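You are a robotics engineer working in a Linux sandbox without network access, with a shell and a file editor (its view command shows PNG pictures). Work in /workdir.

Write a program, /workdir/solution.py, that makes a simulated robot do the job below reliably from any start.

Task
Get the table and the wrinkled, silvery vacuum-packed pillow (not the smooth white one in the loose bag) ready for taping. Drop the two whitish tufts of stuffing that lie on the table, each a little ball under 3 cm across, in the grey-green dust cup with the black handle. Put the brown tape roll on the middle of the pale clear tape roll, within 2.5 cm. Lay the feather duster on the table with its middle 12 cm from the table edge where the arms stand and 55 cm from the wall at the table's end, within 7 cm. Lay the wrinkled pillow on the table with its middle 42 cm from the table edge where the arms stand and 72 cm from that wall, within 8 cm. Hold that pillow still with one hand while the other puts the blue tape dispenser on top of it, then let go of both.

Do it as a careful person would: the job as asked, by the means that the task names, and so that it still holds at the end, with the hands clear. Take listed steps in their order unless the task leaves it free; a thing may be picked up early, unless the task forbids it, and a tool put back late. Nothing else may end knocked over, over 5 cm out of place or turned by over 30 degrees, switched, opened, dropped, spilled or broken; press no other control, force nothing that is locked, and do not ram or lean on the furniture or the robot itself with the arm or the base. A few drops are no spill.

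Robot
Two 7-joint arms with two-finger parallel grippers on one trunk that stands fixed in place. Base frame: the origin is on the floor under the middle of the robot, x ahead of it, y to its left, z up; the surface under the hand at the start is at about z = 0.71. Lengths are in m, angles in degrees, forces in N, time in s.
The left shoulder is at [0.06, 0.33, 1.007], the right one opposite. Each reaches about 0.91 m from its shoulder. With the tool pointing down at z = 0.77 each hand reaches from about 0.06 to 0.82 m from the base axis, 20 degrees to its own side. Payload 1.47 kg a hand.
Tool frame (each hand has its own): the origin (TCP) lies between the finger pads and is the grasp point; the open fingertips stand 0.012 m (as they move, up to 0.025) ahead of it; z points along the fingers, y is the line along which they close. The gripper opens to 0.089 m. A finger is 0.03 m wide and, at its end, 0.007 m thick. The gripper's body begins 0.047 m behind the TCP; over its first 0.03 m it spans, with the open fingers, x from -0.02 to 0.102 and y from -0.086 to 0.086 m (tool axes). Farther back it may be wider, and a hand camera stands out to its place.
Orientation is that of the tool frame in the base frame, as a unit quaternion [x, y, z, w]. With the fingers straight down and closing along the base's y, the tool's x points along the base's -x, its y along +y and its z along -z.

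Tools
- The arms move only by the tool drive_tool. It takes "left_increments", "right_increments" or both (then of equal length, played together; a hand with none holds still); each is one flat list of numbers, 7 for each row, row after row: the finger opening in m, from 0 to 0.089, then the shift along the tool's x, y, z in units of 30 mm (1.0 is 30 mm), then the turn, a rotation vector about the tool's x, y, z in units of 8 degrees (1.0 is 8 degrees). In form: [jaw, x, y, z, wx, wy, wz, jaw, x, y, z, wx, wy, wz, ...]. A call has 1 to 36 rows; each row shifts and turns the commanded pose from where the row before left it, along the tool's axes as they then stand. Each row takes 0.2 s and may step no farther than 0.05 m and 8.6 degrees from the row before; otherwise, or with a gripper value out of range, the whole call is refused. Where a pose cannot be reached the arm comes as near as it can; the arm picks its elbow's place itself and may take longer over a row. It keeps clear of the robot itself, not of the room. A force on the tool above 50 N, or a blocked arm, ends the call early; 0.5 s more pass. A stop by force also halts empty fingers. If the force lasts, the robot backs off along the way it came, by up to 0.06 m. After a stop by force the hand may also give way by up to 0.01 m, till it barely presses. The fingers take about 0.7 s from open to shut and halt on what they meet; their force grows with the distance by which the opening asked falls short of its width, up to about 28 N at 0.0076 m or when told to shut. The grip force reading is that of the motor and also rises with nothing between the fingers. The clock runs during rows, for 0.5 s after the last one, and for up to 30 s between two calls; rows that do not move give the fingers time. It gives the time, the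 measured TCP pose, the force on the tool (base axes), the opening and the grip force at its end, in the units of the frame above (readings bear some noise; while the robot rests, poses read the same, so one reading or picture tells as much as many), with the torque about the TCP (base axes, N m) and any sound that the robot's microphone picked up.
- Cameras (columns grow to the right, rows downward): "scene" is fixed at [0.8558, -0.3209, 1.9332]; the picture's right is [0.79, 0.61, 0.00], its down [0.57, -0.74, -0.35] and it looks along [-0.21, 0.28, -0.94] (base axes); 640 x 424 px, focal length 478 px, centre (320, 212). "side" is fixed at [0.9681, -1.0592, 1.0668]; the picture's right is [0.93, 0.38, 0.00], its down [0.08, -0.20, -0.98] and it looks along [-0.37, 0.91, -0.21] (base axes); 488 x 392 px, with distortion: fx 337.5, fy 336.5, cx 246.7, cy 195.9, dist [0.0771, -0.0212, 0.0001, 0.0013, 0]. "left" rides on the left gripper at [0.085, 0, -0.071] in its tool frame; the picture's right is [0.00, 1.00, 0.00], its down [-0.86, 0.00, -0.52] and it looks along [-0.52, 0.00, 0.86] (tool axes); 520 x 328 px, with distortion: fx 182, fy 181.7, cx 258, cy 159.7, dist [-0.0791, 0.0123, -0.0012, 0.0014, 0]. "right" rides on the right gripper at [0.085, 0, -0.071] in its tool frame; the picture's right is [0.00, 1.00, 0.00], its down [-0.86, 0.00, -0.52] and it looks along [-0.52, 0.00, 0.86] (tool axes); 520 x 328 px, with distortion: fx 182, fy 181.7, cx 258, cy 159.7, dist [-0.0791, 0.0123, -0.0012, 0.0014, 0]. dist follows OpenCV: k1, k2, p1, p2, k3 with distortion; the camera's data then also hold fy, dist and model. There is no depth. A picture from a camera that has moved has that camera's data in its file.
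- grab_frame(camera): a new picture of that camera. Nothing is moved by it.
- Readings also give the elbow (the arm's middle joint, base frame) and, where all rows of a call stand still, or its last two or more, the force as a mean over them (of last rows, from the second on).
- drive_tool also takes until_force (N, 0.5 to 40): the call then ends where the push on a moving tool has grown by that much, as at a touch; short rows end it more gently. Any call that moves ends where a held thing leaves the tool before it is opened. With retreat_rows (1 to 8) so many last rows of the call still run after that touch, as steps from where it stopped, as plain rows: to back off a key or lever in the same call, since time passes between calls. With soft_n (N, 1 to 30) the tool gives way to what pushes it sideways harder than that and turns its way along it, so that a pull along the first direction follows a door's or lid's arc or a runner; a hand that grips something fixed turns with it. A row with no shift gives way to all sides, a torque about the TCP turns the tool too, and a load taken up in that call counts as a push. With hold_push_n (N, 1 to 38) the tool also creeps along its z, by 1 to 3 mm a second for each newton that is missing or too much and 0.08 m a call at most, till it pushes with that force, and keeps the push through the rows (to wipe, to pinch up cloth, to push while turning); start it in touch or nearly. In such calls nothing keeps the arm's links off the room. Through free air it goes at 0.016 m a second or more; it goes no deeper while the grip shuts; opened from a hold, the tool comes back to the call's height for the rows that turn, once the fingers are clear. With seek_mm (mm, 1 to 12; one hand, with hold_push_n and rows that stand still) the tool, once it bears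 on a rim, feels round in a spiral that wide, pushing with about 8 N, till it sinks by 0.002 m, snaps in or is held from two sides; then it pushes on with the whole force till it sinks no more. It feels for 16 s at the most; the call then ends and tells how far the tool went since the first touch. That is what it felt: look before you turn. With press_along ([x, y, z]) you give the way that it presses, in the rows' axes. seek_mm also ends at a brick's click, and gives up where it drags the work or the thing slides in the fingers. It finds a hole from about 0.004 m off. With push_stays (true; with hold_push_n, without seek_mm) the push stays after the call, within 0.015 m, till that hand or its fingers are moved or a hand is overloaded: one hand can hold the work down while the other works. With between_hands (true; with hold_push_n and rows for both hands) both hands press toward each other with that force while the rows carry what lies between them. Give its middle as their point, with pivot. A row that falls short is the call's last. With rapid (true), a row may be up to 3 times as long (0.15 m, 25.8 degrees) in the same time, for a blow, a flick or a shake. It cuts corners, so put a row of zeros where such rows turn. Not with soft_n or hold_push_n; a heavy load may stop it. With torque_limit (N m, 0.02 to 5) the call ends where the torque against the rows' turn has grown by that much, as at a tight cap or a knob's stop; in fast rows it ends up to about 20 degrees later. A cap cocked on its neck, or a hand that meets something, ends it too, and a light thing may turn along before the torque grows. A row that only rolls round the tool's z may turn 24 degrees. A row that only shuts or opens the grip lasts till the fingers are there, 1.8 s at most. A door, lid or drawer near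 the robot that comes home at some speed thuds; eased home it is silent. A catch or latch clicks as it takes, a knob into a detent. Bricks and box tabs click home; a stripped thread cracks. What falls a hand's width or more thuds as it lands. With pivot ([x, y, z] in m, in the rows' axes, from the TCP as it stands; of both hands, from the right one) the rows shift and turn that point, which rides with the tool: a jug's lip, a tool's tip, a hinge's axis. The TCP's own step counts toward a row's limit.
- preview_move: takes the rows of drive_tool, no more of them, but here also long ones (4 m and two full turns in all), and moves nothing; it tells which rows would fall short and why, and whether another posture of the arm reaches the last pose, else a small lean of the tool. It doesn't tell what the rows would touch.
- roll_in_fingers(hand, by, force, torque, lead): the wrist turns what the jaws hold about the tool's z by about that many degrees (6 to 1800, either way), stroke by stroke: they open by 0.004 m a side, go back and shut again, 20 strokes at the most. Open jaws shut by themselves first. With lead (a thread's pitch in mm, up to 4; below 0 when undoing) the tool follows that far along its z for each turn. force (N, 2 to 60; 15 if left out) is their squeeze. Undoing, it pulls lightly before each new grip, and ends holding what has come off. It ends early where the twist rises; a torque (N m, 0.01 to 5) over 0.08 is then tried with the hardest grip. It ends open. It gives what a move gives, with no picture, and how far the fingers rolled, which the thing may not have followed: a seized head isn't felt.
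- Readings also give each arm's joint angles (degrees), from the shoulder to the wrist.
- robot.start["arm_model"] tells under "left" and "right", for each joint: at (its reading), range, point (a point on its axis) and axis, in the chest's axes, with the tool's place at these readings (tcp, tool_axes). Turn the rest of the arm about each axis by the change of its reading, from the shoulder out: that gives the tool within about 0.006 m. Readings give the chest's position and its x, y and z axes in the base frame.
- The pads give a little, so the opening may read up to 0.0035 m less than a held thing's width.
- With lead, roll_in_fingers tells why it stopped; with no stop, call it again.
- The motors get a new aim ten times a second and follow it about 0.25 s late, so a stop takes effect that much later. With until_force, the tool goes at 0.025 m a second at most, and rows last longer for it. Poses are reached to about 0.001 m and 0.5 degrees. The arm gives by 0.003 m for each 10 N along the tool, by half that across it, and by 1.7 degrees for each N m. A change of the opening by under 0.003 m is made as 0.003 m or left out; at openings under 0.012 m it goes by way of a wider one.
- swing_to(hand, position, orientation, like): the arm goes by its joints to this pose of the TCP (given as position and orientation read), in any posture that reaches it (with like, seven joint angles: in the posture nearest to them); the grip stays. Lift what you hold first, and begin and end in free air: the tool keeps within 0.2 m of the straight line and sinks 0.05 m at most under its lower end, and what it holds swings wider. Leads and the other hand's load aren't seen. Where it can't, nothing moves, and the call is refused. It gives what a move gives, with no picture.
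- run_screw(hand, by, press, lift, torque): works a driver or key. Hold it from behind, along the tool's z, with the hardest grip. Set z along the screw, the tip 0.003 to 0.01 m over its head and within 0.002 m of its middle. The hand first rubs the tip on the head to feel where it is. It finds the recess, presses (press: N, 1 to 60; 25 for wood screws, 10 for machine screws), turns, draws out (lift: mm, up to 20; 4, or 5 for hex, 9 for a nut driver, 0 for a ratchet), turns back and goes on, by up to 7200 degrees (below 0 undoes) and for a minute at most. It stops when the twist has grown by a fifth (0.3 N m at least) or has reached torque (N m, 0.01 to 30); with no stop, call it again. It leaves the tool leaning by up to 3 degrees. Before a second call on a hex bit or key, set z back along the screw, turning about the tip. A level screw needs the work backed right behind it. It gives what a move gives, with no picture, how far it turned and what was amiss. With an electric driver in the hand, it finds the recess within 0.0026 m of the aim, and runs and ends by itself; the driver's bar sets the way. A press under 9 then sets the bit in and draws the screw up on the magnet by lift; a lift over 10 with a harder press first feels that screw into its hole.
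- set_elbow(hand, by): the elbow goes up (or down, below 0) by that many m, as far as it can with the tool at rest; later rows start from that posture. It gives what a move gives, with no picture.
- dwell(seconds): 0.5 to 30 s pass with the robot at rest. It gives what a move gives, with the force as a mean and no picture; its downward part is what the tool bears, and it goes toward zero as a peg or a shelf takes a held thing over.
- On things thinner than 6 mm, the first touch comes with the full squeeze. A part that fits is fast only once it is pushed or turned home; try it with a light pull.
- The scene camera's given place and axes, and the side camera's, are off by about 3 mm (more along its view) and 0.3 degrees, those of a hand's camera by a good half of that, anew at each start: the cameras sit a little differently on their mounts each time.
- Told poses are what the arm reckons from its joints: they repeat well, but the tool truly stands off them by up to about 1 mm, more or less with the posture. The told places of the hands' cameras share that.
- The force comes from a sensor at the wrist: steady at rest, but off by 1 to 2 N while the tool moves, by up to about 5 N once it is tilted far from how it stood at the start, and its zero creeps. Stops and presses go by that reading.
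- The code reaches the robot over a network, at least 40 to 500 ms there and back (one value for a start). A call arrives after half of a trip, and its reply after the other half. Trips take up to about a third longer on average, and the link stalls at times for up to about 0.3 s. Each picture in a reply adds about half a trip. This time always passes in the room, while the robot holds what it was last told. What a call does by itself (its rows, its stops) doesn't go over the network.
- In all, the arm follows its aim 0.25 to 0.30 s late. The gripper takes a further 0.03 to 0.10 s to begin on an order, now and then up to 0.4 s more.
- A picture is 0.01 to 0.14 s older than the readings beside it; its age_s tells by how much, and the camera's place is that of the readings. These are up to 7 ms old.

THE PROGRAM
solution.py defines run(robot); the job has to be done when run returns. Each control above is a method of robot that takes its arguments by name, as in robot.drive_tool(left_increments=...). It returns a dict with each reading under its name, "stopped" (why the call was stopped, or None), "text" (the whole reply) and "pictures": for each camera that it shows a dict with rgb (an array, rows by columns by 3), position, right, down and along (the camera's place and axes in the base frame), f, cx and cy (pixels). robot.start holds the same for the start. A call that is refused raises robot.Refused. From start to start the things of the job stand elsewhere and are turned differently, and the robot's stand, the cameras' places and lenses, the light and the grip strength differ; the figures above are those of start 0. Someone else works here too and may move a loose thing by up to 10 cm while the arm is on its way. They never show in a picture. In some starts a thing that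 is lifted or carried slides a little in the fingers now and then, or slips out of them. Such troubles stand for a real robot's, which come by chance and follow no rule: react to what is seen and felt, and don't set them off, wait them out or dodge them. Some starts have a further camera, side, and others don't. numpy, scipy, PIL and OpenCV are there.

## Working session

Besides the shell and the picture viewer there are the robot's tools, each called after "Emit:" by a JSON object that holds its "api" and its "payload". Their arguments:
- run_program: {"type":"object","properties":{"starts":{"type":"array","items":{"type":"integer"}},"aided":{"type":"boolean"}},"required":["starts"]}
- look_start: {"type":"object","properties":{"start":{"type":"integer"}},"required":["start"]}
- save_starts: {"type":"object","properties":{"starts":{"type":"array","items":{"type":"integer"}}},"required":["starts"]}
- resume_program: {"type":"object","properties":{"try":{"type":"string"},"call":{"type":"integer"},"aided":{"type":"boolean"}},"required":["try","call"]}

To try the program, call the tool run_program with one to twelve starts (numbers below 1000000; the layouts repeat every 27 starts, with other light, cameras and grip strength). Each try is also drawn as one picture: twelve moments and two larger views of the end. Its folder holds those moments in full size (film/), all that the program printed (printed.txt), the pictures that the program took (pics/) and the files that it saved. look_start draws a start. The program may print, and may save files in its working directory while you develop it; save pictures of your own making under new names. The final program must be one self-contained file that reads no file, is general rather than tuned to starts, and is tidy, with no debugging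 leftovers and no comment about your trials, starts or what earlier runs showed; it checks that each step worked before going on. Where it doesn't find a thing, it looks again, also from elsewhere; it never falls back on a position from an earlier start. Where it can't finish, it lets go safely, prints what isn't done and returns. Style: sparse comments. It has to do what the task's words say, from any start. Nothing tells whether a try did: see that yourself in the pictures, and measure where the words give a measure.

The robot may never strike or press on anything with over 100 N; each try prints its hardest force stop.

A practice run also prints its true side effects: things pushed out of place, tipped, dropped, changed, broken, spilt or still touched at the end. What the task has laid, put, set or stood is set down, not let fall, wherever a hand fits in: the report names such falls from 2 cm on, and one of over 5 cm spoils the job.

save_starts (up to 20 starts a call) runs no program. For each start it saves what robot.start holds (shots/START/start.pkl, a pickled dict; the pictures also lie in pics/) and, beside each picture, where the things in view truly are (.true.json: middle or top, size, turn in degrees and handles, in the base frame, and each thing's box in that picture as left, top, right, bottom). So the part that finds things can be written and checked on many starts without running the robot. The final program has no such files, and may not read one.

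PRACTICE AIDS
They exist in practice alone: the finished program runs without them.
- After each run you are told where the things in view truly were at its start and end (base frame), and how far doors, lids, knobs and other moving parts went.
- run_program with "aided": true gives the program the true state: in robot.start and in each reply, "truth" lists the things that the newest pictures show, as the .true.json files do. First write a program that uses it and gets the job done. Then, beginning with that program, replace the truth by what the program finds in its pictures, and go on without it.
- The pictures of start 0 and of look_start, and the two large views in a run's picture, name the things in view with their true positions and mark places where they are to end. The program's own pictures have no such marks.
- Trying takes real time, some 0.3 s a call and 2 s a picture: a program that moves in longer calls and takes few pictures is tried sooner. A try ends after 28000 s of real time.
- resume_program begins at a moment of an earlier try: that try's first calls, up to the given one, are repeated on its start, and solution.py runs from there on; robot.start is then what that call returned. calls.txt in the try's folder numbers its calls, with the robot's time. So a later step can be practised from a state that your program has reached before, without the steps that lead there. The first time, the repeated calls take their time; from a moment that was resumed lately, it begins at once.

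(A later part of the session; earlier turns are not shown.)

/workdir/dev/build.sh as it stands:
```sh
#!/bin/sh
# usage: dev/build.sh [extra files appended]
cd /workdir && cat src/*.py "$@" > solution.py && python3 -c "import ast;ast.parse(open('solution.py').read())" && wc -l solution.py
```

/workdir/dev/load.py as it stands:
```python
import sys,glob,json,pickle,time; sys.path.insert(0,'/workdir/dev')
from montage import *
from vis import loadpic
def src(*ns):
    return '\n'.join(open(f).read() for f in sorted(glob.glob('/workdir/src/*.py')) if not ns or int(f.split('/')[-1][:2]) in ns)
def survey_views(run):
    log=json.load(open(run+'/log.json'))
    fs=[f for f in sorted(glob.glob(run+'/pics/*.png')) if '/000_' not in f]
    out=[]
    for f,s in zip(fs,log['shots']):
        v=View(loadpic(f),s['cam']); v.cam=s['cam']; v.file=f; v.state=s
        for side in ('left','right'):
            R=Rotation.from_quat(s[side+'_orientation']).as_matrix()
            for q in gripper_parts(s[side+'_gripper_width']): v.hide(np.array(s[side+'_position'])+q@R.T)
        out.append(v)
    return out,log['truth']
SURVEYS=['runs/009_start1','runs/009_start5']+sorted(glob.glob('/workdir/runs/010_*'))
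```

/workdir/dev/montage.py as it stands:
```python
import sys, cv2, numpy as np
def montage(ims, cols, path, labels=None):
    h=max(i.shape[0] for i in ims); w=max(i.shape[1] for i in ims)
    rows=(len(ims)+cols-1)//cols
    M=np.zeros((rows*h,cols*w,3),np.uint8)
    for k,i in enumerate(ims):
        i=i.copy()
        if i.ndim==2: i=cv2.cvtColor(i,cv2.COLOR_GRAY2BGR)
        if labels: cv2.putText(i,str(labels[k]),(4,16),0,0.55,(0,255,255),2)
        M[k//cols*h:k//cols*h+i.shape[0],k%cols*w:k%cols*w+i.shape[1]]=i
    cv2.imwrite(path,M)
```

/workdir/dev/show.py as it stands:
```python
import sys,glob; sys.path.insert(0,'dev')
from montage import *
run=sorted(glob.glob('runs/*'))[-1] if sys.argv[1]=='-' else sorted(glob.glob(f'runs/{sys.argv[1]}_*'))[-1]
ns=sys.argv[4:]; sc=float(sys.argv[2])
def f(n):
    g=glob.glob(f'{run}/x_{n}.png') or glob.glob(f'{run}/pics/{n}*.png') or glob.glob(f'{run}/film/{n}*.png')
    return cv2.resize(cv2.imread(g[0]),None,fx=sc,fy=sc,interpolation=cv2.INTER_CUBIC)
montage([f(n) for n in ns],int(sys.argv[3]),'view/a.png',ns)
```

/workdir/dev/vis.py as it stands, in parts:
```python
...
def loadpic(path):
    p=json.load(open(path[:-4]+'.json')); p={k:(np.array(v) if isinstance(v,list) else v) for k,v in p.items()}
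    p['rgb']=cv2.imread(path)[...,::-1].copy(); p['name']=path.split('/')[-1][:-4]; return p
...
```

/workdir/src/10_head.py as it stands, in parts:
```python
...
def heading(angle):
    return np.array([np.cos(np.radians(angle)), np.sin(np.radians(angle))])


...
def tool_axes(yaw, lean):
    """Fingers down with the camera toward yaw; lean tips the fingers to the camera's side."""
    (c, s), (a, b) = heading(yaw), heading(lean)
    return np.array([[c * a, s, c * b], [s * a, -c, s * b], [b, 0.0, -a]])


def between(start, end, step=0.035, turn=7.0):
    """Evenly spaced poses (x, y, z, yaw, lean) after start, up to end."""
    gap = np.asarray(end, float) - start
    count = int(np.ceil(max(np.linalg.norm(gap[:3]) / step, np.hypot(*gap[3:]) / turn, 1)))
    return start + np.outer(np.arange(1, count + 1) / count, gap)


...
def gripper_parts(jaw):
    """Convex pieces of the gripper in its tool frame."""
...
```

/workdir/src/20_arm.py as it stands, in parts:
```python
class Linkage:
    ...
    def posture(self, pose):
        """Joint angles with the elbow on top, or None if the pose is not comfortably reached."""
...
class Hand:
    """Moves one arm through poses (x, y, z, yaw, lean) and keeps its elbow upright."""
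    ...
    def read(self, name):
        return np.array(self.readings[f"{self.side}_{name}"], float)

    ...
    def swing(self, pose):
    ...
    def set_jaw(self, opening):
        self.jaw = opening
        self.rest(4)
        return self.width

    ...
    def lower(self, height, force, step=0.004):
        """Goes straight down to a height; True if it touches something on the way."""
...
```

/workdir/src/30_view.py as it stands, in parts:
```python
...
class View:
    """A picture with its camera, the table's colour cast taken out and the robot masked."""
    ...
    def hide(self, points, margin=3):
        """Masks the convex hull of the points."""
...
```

Emit:
{"api": "run_program", "payload": {"starts": [2], "aided": true}}

```text
start 2: the program ran to its end; ended at 468 s after 309 calls; force stops 0; side effects: none; picture: runs/011_start2/film.png
truly, at the start (base frame, m): stuffing tuft middle [0.496, -0.052, 0.715], turned 4.0 degrees; dust cup middle [0.324, -0.497, 0.771], turned -172.0 degrees; stuffing tuft middle [0.684, -0.225, 0.715], turned -58.0 degrees; packing tape roll middle [0.352, 0.631, 0.734], turned -107.0 degrees; packing tape roll middle [0.284, 0.494, 0.734], turned -90.0 degrees; feather duster middle [0.93, 0.486, 0.727], turned -170.0 degrees; packing table back strip top [0.315, -0.15, 0.71], turned 90.0 degrees; vacuum-packed pillow middle [0.82, 0.041, 0.74]; packing table middle [0.64, -0.107, 0.355], turned 90.0 degrees; tape dispenser middle [0.567, 0.374, 0.74], turned -143.0 degrees; packing tape roll middle [0.546, 0.399, 0.74], turned to 0.0 degrees (shut 0.0, open 360.0); tape brake middle [0.575, 0.426, 0.74], turned to -0.0 degrees (shut 0.0, open 2.0); shipping label middle [0.5, 0.24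, 0.71], turned -98.0 degrees
truly, at the end (base frame, m): stuffing tuft middle [0.496, -0.052, 0.715], turned 4.0 degrees; dust cup middle [0.324, -0.497, 0.771], turned -172.0 degrees; stuffing tuft middle [0.321, -0.424, 0.721], turned -57.0 degrees; packing tape roll middle [0.284, 0.496, 0.782], turned -106.0 degrees; packing tape roll middle [0.284, 0.494, 0.734], turned -90.0 degrees; feather duster middle [0.298, 0.138, 0.727], turned 89.0 degrees; packing table back strip top [0.315, -0.15, 0.71], turned 90.0 degrees; vacuum-packed pillow middle [0.606, -0.02, 0.74]; packing table middle [0.64, -0.107, 0.355], turned 90.0 degrees; tape dispenser middle [0.599, -0.005, 0.802], turned -154.0 degrees; shipping label middle [0.5, 0.24, 0.71], turned -98.0 degrees; packing tape roll middle [0.583, 0.023, 0.802], turned to -0.4 degrees (shut 0.0, open 360.0); tape brake middle [0.616, 0.044, 0.803], turned to -0.0 degrees (shut 0.0, open 2.0)
truly, parts that move: packing tape roll turns from 0 (shut) to 360 (open) degrees: 0 at the start, 0 to 0 on the way, 0 at the end; tape brake turns from 0 (shut) to 2 (open) degrees: -0 at the start, -0 to -0 on the way, -0 at the end; packing tape roll turns from 0 (shut) to 360 (open) degrees: -0.6 at the start, -0.6 to -0.6 on the way, -0.6 at the end; packing tape roll turns from 0 (shut) to 360 (open) degrees: -0.6 at the start, -0.6 to -0.6 on the way, -0.6 at the end; packing tape roll turns from 0 (shut) to 360 (open) degrees: -0.6 at the start, -0.6 to -0.6 on the way, -0.6 at the end; packing tape roll turns from 0 (shut) to 360 (open) degrees: -0.6 at the start, -0.6 to -0.6 on the way, -0.6 at the end; packing tape roll turns from 0 (shut) to 360 (open) degrees: -0.6 at the start, -0.6 to -0.6 on the way, -0.6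 at the end; packing tape roll turns from 0 (shut) to 360 (open) degrees: -0.6 at the start, -0.6 to -0.6 on the way, -0.6 at the end
drop_tufts: there is no room to take the tuft
drop_tufts: there is no room to take the tuft
drop_tufts: there is no room to take the tuft
drop_tufts: there is no room to take the tuft
Not done: drop_tufts (there is no room to take the tuft)
stack_rolls: the left arm does not get there: out of reach
stack_rolls: the left arm does not get there: out of reach
stack_rolls: the left arm does not get there: out of reach
stack_rolls: the left arm does not get there: out of reach
Not done: stack_rolls (the left arm does not get there: out of reach)
```

```bash
cd /workdir && cut -c1-230 runs/011_start2/log.txt
```

```text
   1.5 #1 set_jaw R 0.020 -> 0.019 z1.0889 F0.2 w0.0195
   5.6 #3 set_jaw L 0.020 -> 0.019 z1.0513 F0.2 w0.0195
  62.9 #49 survey <cup 0.323,-0.500 y-174 b0.000 s0.74 e3> <brown 0.350,0.634 y0 b0.000 s0.90 e4> <dispenser 0.566,0.378 y-142 b0.000 s0.93 e4> <pale 0.283,0.496 y0 b0.000 s0.84 e2> <duster 0.926,0.482 y10 b0.000 s0.78 e6> <pillow
  62.9 #49 tufts (<tuft 0.496,-0.058 y0 b0.000 s0.97 e6> <tuft 0.479,-0.632 y0 b0.000 s0.64 e456> <tuft 0.684,-0.230 y0 b0.000 s0.64 e5> <tuft 0.588,-0.680 y0 b0.000 s0.35 e466> <tuft 0.474,0.243 y0 b0.000 s0.28 e296> <tuft 0.507,
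  62.9 #49 > drop_tufts 
  62.9 #49  > pick_tuft R <tuft 0.496,-0.058 y0 b0.000 s0.97 e6>
  62.9 #49   grip_pose R <tuft 0.496,-0.058 y0 b0.000 s0.97 e6> -> [0.496 -0.058 0.736 75 0.000]
  75.0 #51   observe R -> None
  75.0 #51   spot_tuft (.) [0.496 -0.058] 0.120 -> None
  75.0 #51  pick_tuft  -> False
  75.0 #51  > pick_tuft R <tuft 0.479,-0.632 y0 b0.000 s0.64 e456>
  75.0 #51   ! grip_pose R <tuft 0.479,-0.632 y0 b0.000 s0.64 e456>: Failed there is no room to take the tuft
  75.0 #51  ! pick_tuft R <tuft 0.479,-0.632 y0 b0.000 s0.64 e456>: Failed there is no room to take the tuft
  75.0 #51 ! drop_tufts : Failed there is no room to take the tuft
  75.0 #51 > recover there is no room to take the tuft
  78.9 #54 > drop_tufts 
  78.9 #54  > pick_tuft R <tuft 0.684,-0.230 y0 b0.000 s0.64 e5>
  78.9 #54   grip_pose R <tuft 0.684,-0.230 y0 b0.000 s0.64 e5> -> [0.684 -0.230 0.741 60 24]
  81.8 #56   observe R -> None
  81.8 #56   spot_tuft (.) [0.684 -0.230] 0.120 -> <tuft 0.683,-0.225 y0 b0.000 s0.42 e1>
  81.8 #56   > take R <tuft 0.683,-0.225 y0 b0.000 s0.42 e1> [0.683 -0.225 0.741 60 24]
  89.4 #59    lower R 0.741 4 -> False z0.7408 F0.2 w0.0495
  91.3 #60    set_jaw R 0.000 -> 0.006 z0.7408 F4.0 w0.0056
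  92.7 #61  pick_tuft  -> True
  92.7 #61  > drop_tuft R
  99.3 #65   observe R dust cup -> <cup 0.320,-0.499 y-173 b0.000 s0.97 e4> held <tuft 0.358,-0.449 y-54 b0.165 s1.00 e11>
 104.3 #67   lower R 0.826 3 -> False z0.8260 F0.4 w0.0053
 107.5 #69   set_jaw R 0.032 -> 0.032 z0.8260 F0.7 w0.0320
 109.4 #70  > pick_tuft R <tuft 0.588,-0.680 y0 b0.000 s0.35 e335>
 109.4 #70   ! grip_pose R <tuft 0.588,-0.680 y0 b0.000 s0.35 e335>: Failed there is no room to take the tuft
 109.4 #70  ! pick_tuft R <tuft 0.588,-0.680 y0 b0.000 s0.35 e335>: Failed there is no room to take the tuft
 109.4 #70 ! drop_tufts : Failed there is no room to take the tuft
 109.4 #70 > recover there is no room to take the tuft
 111.3 #72 > drop_tufts 
 111.3 #72  > pick_tuft R <tuft 0.474,0.243 y0 b0.000 s0.28 e296>
 111.3 #72   grip_pose R <tuft 0.474,0.243 y0 b0.000 s0.28 e296> -> [0.474 0.243 0.736 105 0.000]
 118.6 #76   observe R -> None
 118.6 #76   spot_tuft (.) [0.474 0.243] 0.120 -> None
 118.6 #76  pick_tuft  -> False
 118.6 #76  > pick_tuft R <tuft 0.507,-0.636 y0 b0.000 s0.27 e282>
 118.6 #76   ! grip_pose R <tuft 0.507,-0.636 y0 b0.000 s0.27 e282>: Failed there is no room to take the tuft
 118.6 #76  ! pick_tuft R <tuft 0.507,-0.636 y0 b0.000 s0.27 e282>: Failed there is no room to take the tuft
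 118.6 #76 ! drop_tufts : Failed there is no room to take the tuft
 118.6 #76 > recover there is no room to take the tuft
 121.4 #78 > drop_tufts 
 169.9 #118  > pick_tuft R <tuft 0.498,-0.058 y0 b0.000 s0.75 e6>
 169.9 #118   grip_pose R <tuft 0.498,-0.058 y0 b0.000 s0.75 e6> -> [0.498 -0.058 0.736 75 0.000]
 173.0 #120   observe R -> None
 173.0 #120   spot_tuft (.) [0.498 -0.058] 0.120 -> None
 173.0 #120  pick_tuft  -> False
 173.0 #120  > pick_tuft R <tuft 0.297,-0.285 y0 b0.000 s0.45 e142>
 173.0 #120   grip_pose R <tuft 0.297,-0.285 y0 b0.000 s0.45 e142> -> [0.297 -0.285 0.736 75 0.000]
 177.2 #123   observe R -> None
 177.2 #123   spot_tuft (.) [0.297 -0.285] 0.120 -> None
 177.2 #123  pick_tuft  -> False
 177.2 #123  > pick_tuft R <tuft 0.197,-0.193 y0 b0.000 s0.41 e262>
 177.2 #123   ! grip_pose R <tuft 0.197,-0.193 y0 b0.000 s0.41 e262>: Failed there is no room to take the tuft
 177.2 #123  ! pick_tuft R <tuft 0.197,-0.193 y0 b0.000 s0.41 e262>: Failed there is no room to take the tuft
 177.2 #123 ! drop_tufts : Failed there is no room to take the tuft
 177.2 #123 > stack_rolls 
 177.2 #123  > pick L brown roll
 183.5 #126   grip_pose L <brown 0.350,0.634 y0 b0.000 s0.90 e4> -> [0.361 0.592 0.748 15 0.000]
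 186.8 #128   observe L brown roll -> <brown 0.351,0.632 y0 b0.000 s0.99 e1>
 186.8 #128   > take L <brown 0.351,0.632 y0 b0.000 s0.99 e1> [0.362 0.590 0.748 15 0.000]
 192.5 #130    lower L 0.748 4 -> False z0.7480 F0.2 w0.0416
 194.4 #131    set_jaw L 0.000 -> 0.018 z0.7480 F0.2 w0.0182
 199.9 #135  observe L pale roll -> <pale 0.284,0.496 y0 b0.000 s0.92 e2> held <brown 0.235,0.483 y-0 b0.073 s1.00 e1>
 201.5 #136  > put L [0.295 0.454 0.796 15 0.000]
 207.8 #140   lower L 0.782 2.500 -> True z0.7967 F0.2 w0.0182
 209.8 #141   set_jaw L 0.042 -> 0.042 z0.7967 F0.1 w0.0422
 218.9 #148   REFUSED swing_to it found no way there; nothing moved
 221.3 #151   REFUSED swing_to it found no way there; nothing moved
 223.7 #154  ! locate brown roll: Failed the left arm does not get there: out of reach
 223.7 #154 ! stack_rolls : Failed the left arm does not get there: out of reach
 223.7 #154 > recover the left arm does not get there: out of reach
 224.6 #155  REFUSED swing_to it found no way there; nothing moved
 225.7 #157 > stack_rolls 
 225.7 #157   REFUSED swing_to it found no way there; nothing moved
 236.3 #167  ! locate brown roll: Failed the left arm does not get there: out of reach
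 236.3 #167 ! stack_rolls : Failed the left arm does not get there: out of reach
 236.3 #167 > recover the left arm does not get there: out of reach
 238.1 #169 > stack_rolls 
 247.7 #177  ! locate brown roll: Failed the left arm does not get there: out of reach
 247.7 #177 ! stack_rolls : Failed the left arm does not get there: out of reach
 247.7 #177 > recover the left arm does not get there: out of reach
 248.6 #178  REFUSED swing_to it found no way there; nothing moved
 249.7 #180 > stack_rolls 
 249.7 #180   REFUSED swing_to it found no way there; nothing moved
 260.3 #190  ! locate brown roll: Failed the left arm does not get there: out of reach
 260.3 #190 ! stack_rolls : Failed the left arm does not get there: out of reach
 260.3 #190 > lay_duster 
 260.3 #190  > pick L tape dispenser
 260.3 #190   grip_pose L <dispenser 0.566,0.378 y-142 b0.000 s0.93 e4> -> [0.509 0.387 0.760 -67 0.000]
 264.6 #192   observe L tape dispenser -> <dispenser 0.568,0.378 y-140 b0.000 s0.96 e4>
 264.6 #192   > take L <dispenser 0.568,0.378 y-140 b0.000 s0.96 e4> [0.511 0.385 0.760 -65 0.000]
 270.4 #194    lower L 0.760 4 -> False z0.7600 F0.1 w0.0383
 272.3 #195    set_jaw L 0.000 -> 0.015 z0.7600 F0.2 w0.0155
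 273.7 #196  > set_aside L .
 276.8 #198   observe L -> None held <dispenser 0.564,0.418 y-94 b0.025 s1.00 e4>
 276.8 #198   > put L [0.523 0.382 0.760 -20 0.000]
 283.5 #202    lower L 0.746 2.500 -> True z0.7593 F-0.8 w0.0155
 285.2 #203    set_jaw L 0.038 -> 0.038 z0.7593 F0.0 w0.0383
 287.3 #204  > pick L feather duster
 287.3 #204   grip_pose L <duster 0.926,0.482 y10 b0.000 s0.78 e6> -> [0.759 0.452 0.744 10 20]
 290.5 #206   observe L feather duster -> <duster 0.921,0.490 y11 b0.000 s1.00 e10>
 290.5 #206   > take L <duster 0.921,0.490 y11 b0.000 s1.00 e10> [0.754 0.458 0.744 11 20]
 298.7 #209    lower L 0.744 4 -> False z0.7439 F0.0 w0.0848
 300.5 #210    set_jaw L 0.000 -> 0.053 z0.7439 F6.6 w0.0535
 301.8 #212  observe L -> None held <duster 0.921,0.490 y11 b0.022 s1.00 e15>
 310.7 #216  observe L -> None held <duster 0.300,0.153 y-90 b0.090 s1.00 e14>
 310.7 #216  > put L [0.300 0.323 0.744 -90 20]
 317.4 #220   lower L 0.730 2.500 -> True z0.7495 F5.2 w0.0413
 319.5 #221   set_jaw L 0.085 -> 0.085 z0.7495 F0.3 w0.0851
 331.6 #231  locate feather duster -> <duster 0.296,0.140 y-91 b0.000 s0.97 e3>
 331.6 #231 > lay_pillow 
 353.8 #246  locate_pillow  -> <pillow 0.828,0.044 y102 b0.000 s0.11 e9>
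 353.8 #246  > press_pillow R [0.790 0.033 0.792 26 24] 5
 367.4 #252   lower R 0.767 2 -> True z0.7886 F1.3 w0.0799
 390.5 #268  locate_pillow  -> <pillow 0.610,-0.033 y100 b0.000 s0.11 e15>
 390.5 #268 > load_pillow 
 390.5 #268  > pick L tape dispenser
 398.5 #272   grip_pose L <dispenser 0.563,0.417 y-94 b0.000 s1.00 e4> -> [0.518 0.381 0.760 -19 0.000]
 401.3 #274   observe L tape dispenser -> <dispenser 0.566,0.417 y-94 b0.000 s0.94 e3>
 401.3 #274   > take L <dispenser 0.566,0.417 y-94 b0.000 s0.94 e3> [0.521 0.381 0.760 -19 0.000]
 407.1 #276    lower L 0.760 4 -> False z0.7600 F-0.1 w0.0380
 409.0 #277    set_jaw L 0.000 -> 0.015 z0.7600 F-0.1 w0.0155
 410.3 #279  observe L -> None held <dispenser 0.566,0.420 y-94 b0.022 s1.00 e4>
 410.3 #279  > press_pillow R [0.637 -0.191 0.798 14 0.000] 5
 421.7 #285   lower R 0.773 2 -> True z0.7893 F1.5 w0.0297
 436.0 #292  set_jaw R 0.000 -> 0.002 z0.7821 F4.9 w0.0017
 440.3 #293  > put L [0.548 0.015 0.821 -79 0.000]
 446.6 #297   lower L 0.807 2.500 -> True z0.8230 F0.0 w0.0155
 448.4 #298   set_jaw L 0.038 -> 0.038 z0.8230 F0.2 w0.0380
 452.4 #300  set_jaw R 0.030 -> 0.031 z0.7821 F3.6 w0.0307
 462.5 #307  locate tape dispenser -> <dispenser 0.600,-0.002 y-151 b0.058 s0.84 e3>
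 467.5 #309 cpu 23
```

View /workdir/runs/011_start2/film.png

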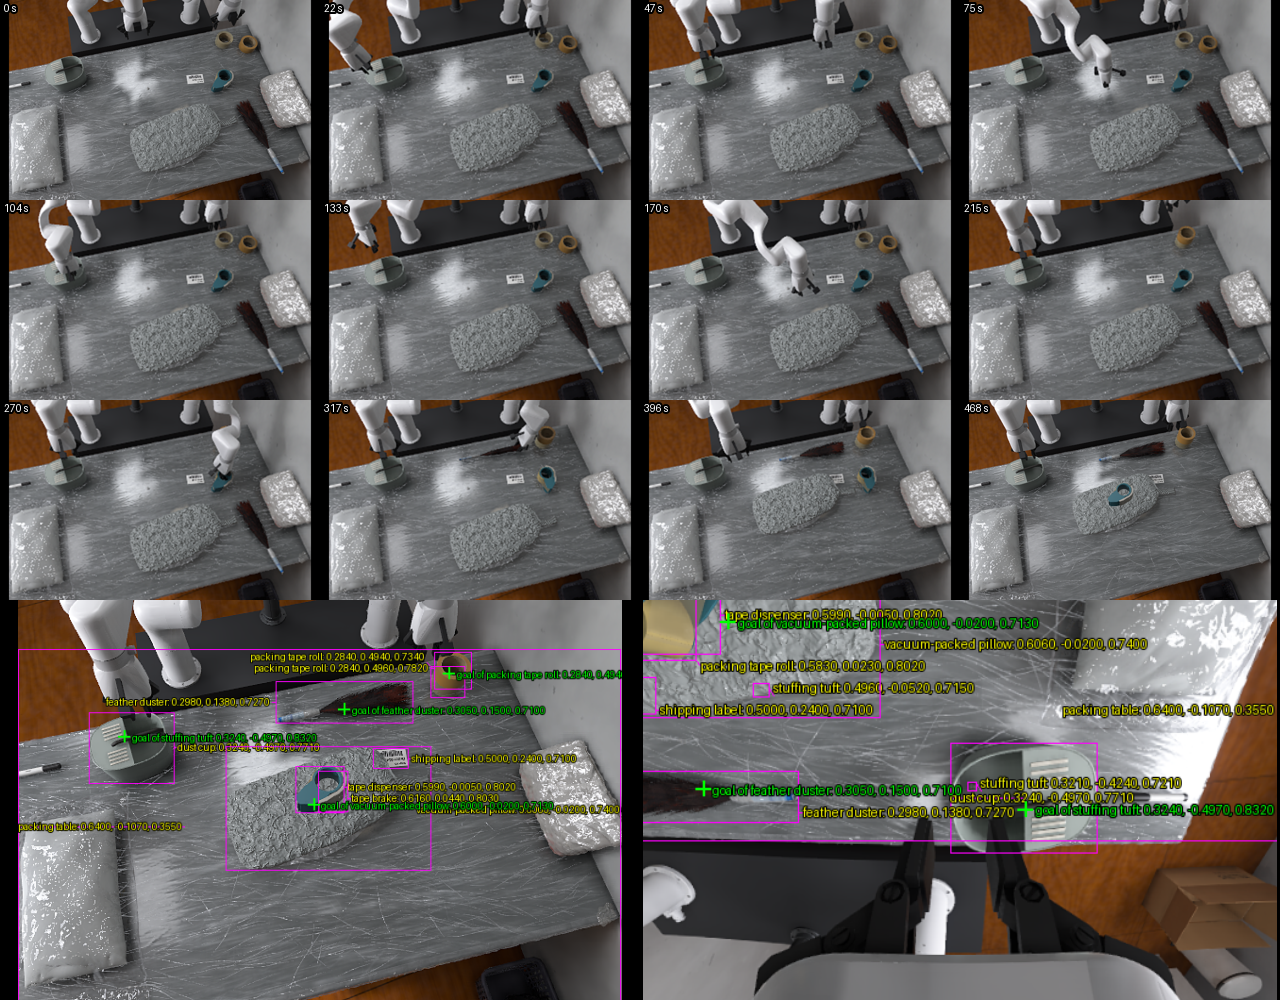

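```bash
cd /workdir; ls runs/011_start2/pics | grep png | tr '\n' ' '; python3 dev/show.py 011 1.5 2 052 057 121 207; sed -n 141,156p runs/011_start2/calls.txt | cut -c1-200
```

```text
000_left.png 000_right.png 000_scene.png 000_side.png 008_right.png 010_right.png 015_right.png 021_right.png 023_right.png 026_right.png 028_right.png 030_right.png 033_right.png 035_right.png 037_right.png 043_left.png 048_left.png 050_left.png 053_left.png 055_left.png 058_left.png 062_right.png 068_right.png 079_right.png 093_right.png 105_right.png 110_right.png 118_right.png 120_right.png 123_right.png 125_right.png 129_right.png 132_right.png 134_right.png 136_right.png 138_right.png 141_right.png 143_right.png 146_right.png 152_left.png 160_left.png 170_left.png 188_left.png 200_left.png 212_left.png 222_left.png 229_left.png 238_left.png 245_left.png 249_left.png 262_left.png 265_left.png 275_right.png 277_right.png 279_right.png 282_right.png 299_right.png 301_right.png 303_right.png 305_right.png 312_left.png 317_left.png 345_left.png 347_left.png 141 209.8 s drive_tool
142 211.7 s drive_tool
143 213.8 s drive_tool
144 213.9 s grab_frame
145 215.4 s drive_tool
146 216.6 s swing_to
147 217.6 s drive_tool
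148 218.9 s drive_tool
149 220.0 s drive_tool
150 221.3 s drive_tool
151 222.4 s drive_tool
152 223.7 s drive_tool
153 224.6 s drive_tool
154 225.7 s drive_tool
155 227.2 s drive_tool
156 227.4 s grab_frameTraceback (most recent call last):
  File "/workdir/dev/show.py", line 8, in <module>
    montage([f(n) for n in ns],int(sys.argv[3]),'view/a.png',ns)
             ~^^^
  File "/workdir/dev/show.py", line 7, in f
    return cv2.resize(cv2.imread(g[0]),None,fx=sc,fy=sc,interpolation=cv2.INTER_CUBIC)
                                 ~^^^
IndexError: list index out of range
```

```bash
cd /workdir && cat >> dev/load.py <<'E'
def rundir(r): return r if '/' in r else sorted(glob.glob(f'/workdir/runs/*{r}'))[-1]
def shot_file(run,n):
    run=rundir(run); log=json.load(open(run+'/log.json')); fs=[f for f in sorted(glob.glob(run+'/pics/*.png'),key=lambda f:int(f.split('/')[-1].split('_')[0])) if '/000_' not in f]
    k=max(i for i,s in enumerate(log['shots']) if s['n']<=n); return fs[k],log['shots'][k]
def shot(run,n):
    f,s=shot_file(run,n); v=View(loadpic(f),s['cam']); v.state=s; v.file=f
    for side in ('left','right'):
        R=Rotation.from_quat(s[side+'_orientation']).as_matrix()
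        for q in gripper_parts(s[side+'_gripper_width']): v.hide(np.array(s[side+'_position'])+q@R.T)
    return v
def shots(run,a,b):
    return [shot(run,s['n']) for s in json.load(open(rundir(run)+'/log.json'))['shots'] if a<=s['n']<=b]
E
cat > dev/pic.py <<'E'
# usage: pic.py RUNSUFFIX scale cols callnumbers...
exec(open('/workdir/dev/load.py').read())
sc=float(sys.argv[2]); ns=sys.argv[4:]
montage([cv2.resize(cv2.imread(shot_file(sys.argv[1],int(n))[0]),None,fx=sc,fy=sc,interpolation=cv2.INTER_CUBIC) for n in ns],int(sys.argv[3]),'/workdir/view/a.png',ns)
E
python3 dev/pic.py 011_start2 1.5 2 51 56 206 216
```

```text
(no output)
```

View /workdir/view/a.png

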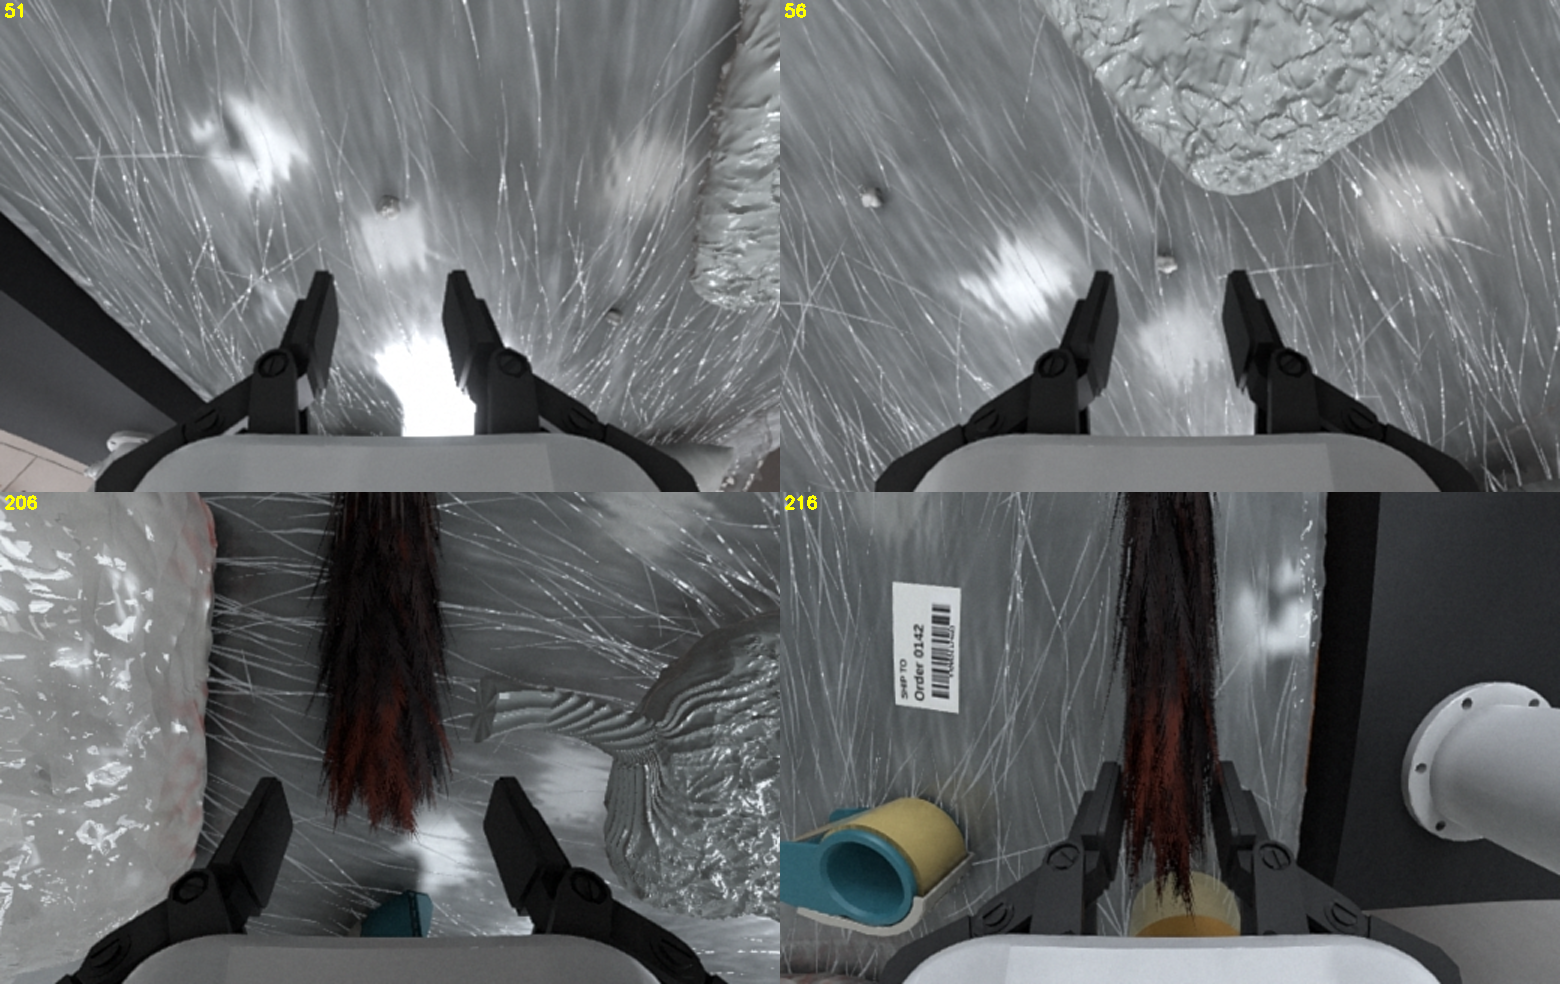

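```bash
cd /workdir && cat > dev/e6.py <<'E'


def run(robot):
    R = dict(robot.start); h = Hand(robot, 'left', R); r = Hand(robot, 'right', R)
    r.swing(np.array([.40, -.4, 1.0, 0, 10])); h.swing(np.array([.40, .33, .95, 0, 10])); h.set_jaw(.04)
    f = open('log.txt', 'w'); seen = set()
    for az in (-45, 0, 40):
        for z in (.76, .95):
            for tw, lean in ((0, 0), (0, 10), (0, -10), (90, 0), (-90, 0), (135, 0), (135, 10), (-135, 10)):
                s = f'az{az} z{z} tw{tw} l{lean}: '
                for rad in (.14, .17, .2, .23, .26, .29):
                    p = np.array([*(h.linkage.shoulder[:2] + rad * heading(az)), z, az + tw, lean])
                    pos, ax = h.aim; rows = []
                    for q in between(h.pose, p, .2, 30):
                        g = tool_axes(*q[3:]); rows += [.04, *(ax.T @ (q[:3] - pos) / .03), *(np.degrees(Rotation.from_matrix(ax.T @ g).as_rotvec()) / 8)]; pos, ax = q[:3], g
                    t = robot.preview_move(left_increments=list(map(float, rows)))['text']
                    import re
                    key = re.sub(r'[-\d.]+', '#', t)[:120]
                    if key not in seen: seen.add(key); f.write('TEXT ' + t[:500] + '\n')
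                    s += ('x' if 'short' in t and 'no row' not in t.lower() else '.') + ('' if h.linkage.posture(p) is not None else 'n') + ' '
                f.write(s + '\n')
E
dev/build.sh dev/e6.py
```

```text
1411 solution.py
```

Emit:
{"api": "run_program", "payload": {"starts": [2], "aided": true}}

```text
start 2: the program ran to its end; ended at 60 s after 291 calls; force stops 0; side effects: none; picture: runs/012_start2/film.png
truly, at the start (base frame, m): stuffing tuft middle [0.496, -0.052, 0.715], turned 4.0 degrees; dust cup middle [0.324, -0.497, 0.771], turned -172.0 degrees; stuffing tuft middle [0.684, -0.225, 0.715], turned -58.0 degrees; packing tape roll middle [0.352, 0.631, 0.734], turned -107.0 degrees; packing tape roll middle [0.284, 0.494, 0.734], turned -90.0 degrees; feather duster middle [0.93, 0.486, 0.727], turned -170.0 degrees; packing table back strip top [0.315, -0.15, 0.71], turned 90.0 degrees; vacuum-packed pillow middle [0.82, 0.041, 0.74]; packing table middle [0.64, -0.107, 0.355], turned 90.0 degrees; tape dispenser middle [0.567, 0.374, 0.74], turned -143.0 degrees; packing tape roll middle [0.546, 0.399, 0.74], turned to 0.0 degrees (shut 0.0, open 360.0); tape brake middle [0.575, 0.426, 0.74], turned to -0.0 degrees (shut 0.0, open 2.0); shipping label middle [0.5, 0.24, 0.71], turned -98.0 degrees
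truly, at the end (base frame, m): stuffing tuft middle [0.496, -0.052, 0.715], turned 4.0 degrees; dust cup middle [0.324, -0.497, 0.771], turned -172.0 degrees; stuffing tuft middle [0.684, -0.225, 0.715], turned -58.0 degrees; packing tape roll middle [0.352, 0.631, 0.734], turned -107.0 degrees; packing tape roll middle [0.284, 0.494, 0.734], turned -90.0 degrees; feather duster middle [0.93, 0.486, 0.727], turned -170.0 degrees; packing table back strip top [0.315, -0.15, 0.71], turned 90.0 degrees; vacuum-packed pillow middle [0.82, 0.041, 0.74]; packing table middle [0.64, -0.107, 0.355], turned 90.0 degrees; tape dispenser middle [0.567, 0.374, 0.74], turned -143.0 degrees; packing tape roll middle [0.546, 0.399, 0.74], turned to 0.0 degrees (shut 0.0, open 360.0); shipping label middle [0.5, 0.24, 0.71], turned -98.0 degrees; tape brake middle [0.575, 0.426, 0.74], turned to -0.0 degrees (shut 0.0, open 2.0)
truly, parts that move: packing tape roll turns from 0 (shut) to 360 (open) degrees: 0 at the start, 0 to 0 on the way, 0 at the end; tape brake turns from 0 (shut) to 2 (open) degrees: -0 at the start, -0 to -0 on the way, -0 at the end
```

```bash
cd /workdir && cut -c1-420 $(ls -d runs/* | tail -1)/log.txt
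```

```text
TEXT left hand would fall short: row 2 (row 2: joint 2, 4 at its end (1 is at the shoulder); short by 0.076 m and 11.0 degrees; no clear posture reaches the last pose from here)
TEXT left hand would fall short: row 2 (row 2: joint 4 at its end (1 is at the shoulder); short by 0.02 m and 3.0 degrees; no clear posture reaches the last pose from here; it does with the tool turned by [-21.0, 21.0, 0.0] degrees about the base axes)
TEXT every row is in reach
az-45 z0.76 tw0 l0: xn xn .n . . . 
TEXT left hand would fall short: row 2 (row 2: joint 4 at its end (1 is at the shoulder); short by 0.059 m and 9.0 degrees; another posture of the arm reaches the last pose)
az-45 z0.76 tw0 l10: xn xn xn .n . . 
TEXT left hand would fall short: row 2 (row 2: the arm would meet the robot's body; short by 0.018 m and 3.0 degrees; no clear posture reaches the last pose from here)
az-45 z0.76 tw0 l-10: xn xn . . . . 
az-45 z0.76 tw90 l0: xn xn .n . . . 
az-45 z0.76 tw-90 l0: xn xn .n . . . 
az-45 z0.76 tw135 l0: xn xn .n . . . 
az-45 z0.76 tw135 l10: xn xn .n .n .n . 
az-45 z0.76 tw-135 l10: xn xn .n .n .n . 
az-45 z0.95 tw0 l0: . . . . . . 
az-45 z0.95 tw0 l10: . . . . . . 
az-45 z0.95 tw0 l-10: . . . . . . 
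az-45 z0.95 tw90 l0: . . . . . . 
az-45 z0.95 tw-90 l0: . . . . . . 
az-45 z0.95 tw135 l0: . . . . . . 
az-45 z0.95 tw135 l10: . . . . . . 
az-45 z0.95 tw-135 l10: . . . . . . 
TEXT left hand would fall short: row 2 (row 2: the arm would meet the robot's body; short by 0.02 m and 1.0 degrees; another posture of the arm reaches the last pose)
az0 z0.76 tw0 l0: xn xn .n . . . 
az0 z0.76 tw0 l10: xn xn xn .n . . 
az0 z0.76 tw0 l-10: .n .n . . . . 
az0 z0.76 tw90 l0: xn xn .n . . . 
az0 z0.76 tw-90 l0: xn xn .n . . . 
az0 z0.76 tw135 l0: xn xn .n . . . 
TEXT left hand would fall short: row 5 (row 5: joint 4, 7 at its end (1 is at the shoulder); short by 0.021 m and 10.0 degrees; another posture of the arm reaches the last pose)
az0 z0.76 tw135 l10: xn .n .n .n .n . 
az0 z0.76 tw-135 l10: xn .n .n .n .n . 
az0 z0.95 tw0 l0: . . . . . . 
az0 z0.95 tw0 l10: . . . . . . 
az0 z0.95 tw0 l-10: . . . . . . 
az0 z0.95 tw90 l0: . . . . . . 
az0 z0.95 tw-90 l0: . . . . . . 
az0 z0.95 tw135 l0: . . . . . . 
az0 z0.95 tw135 l10: . . . . . . 
az0 z0.95 tw-135 l10: . . . . . . 
az40 z0.76 tw0 l0: xn xn .n . . . 
az40 z0.76 tw0 l10: xn xn xn .n . . 
az40 z0.76 tw0 l-10: xn xn . . . . 
az40 z0.76 tw90 l0: xn xn .n . . . 
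az40 z0.76 tw-90 l0: xn xn .n . . . 
az40 z0.76 tw135 l0: xn xn .n . . . 
az40 z0.76 tw135 l10: xn .n .n .n .n . 
az40 z0.76 tw-135 l10: xn xn .n .n .n . 
az40 z0.95 tw0 l0: . . . . . . 
az40 z0.95 tw0 l10: . . . . . . 
az40 z0.95 tw0 l-10: . . . . . . 
az40 z0.95 tw90 l0: . . . . . . 
az40 z0.95 tw-90 l0: . . . . . . 
az40 z0.95 tw135 l0: . . . . . . 
az40 z0.95 tw135 l10: . . . . . . 
az40 z0.95 tw-135 l10: . . . . . . 
```

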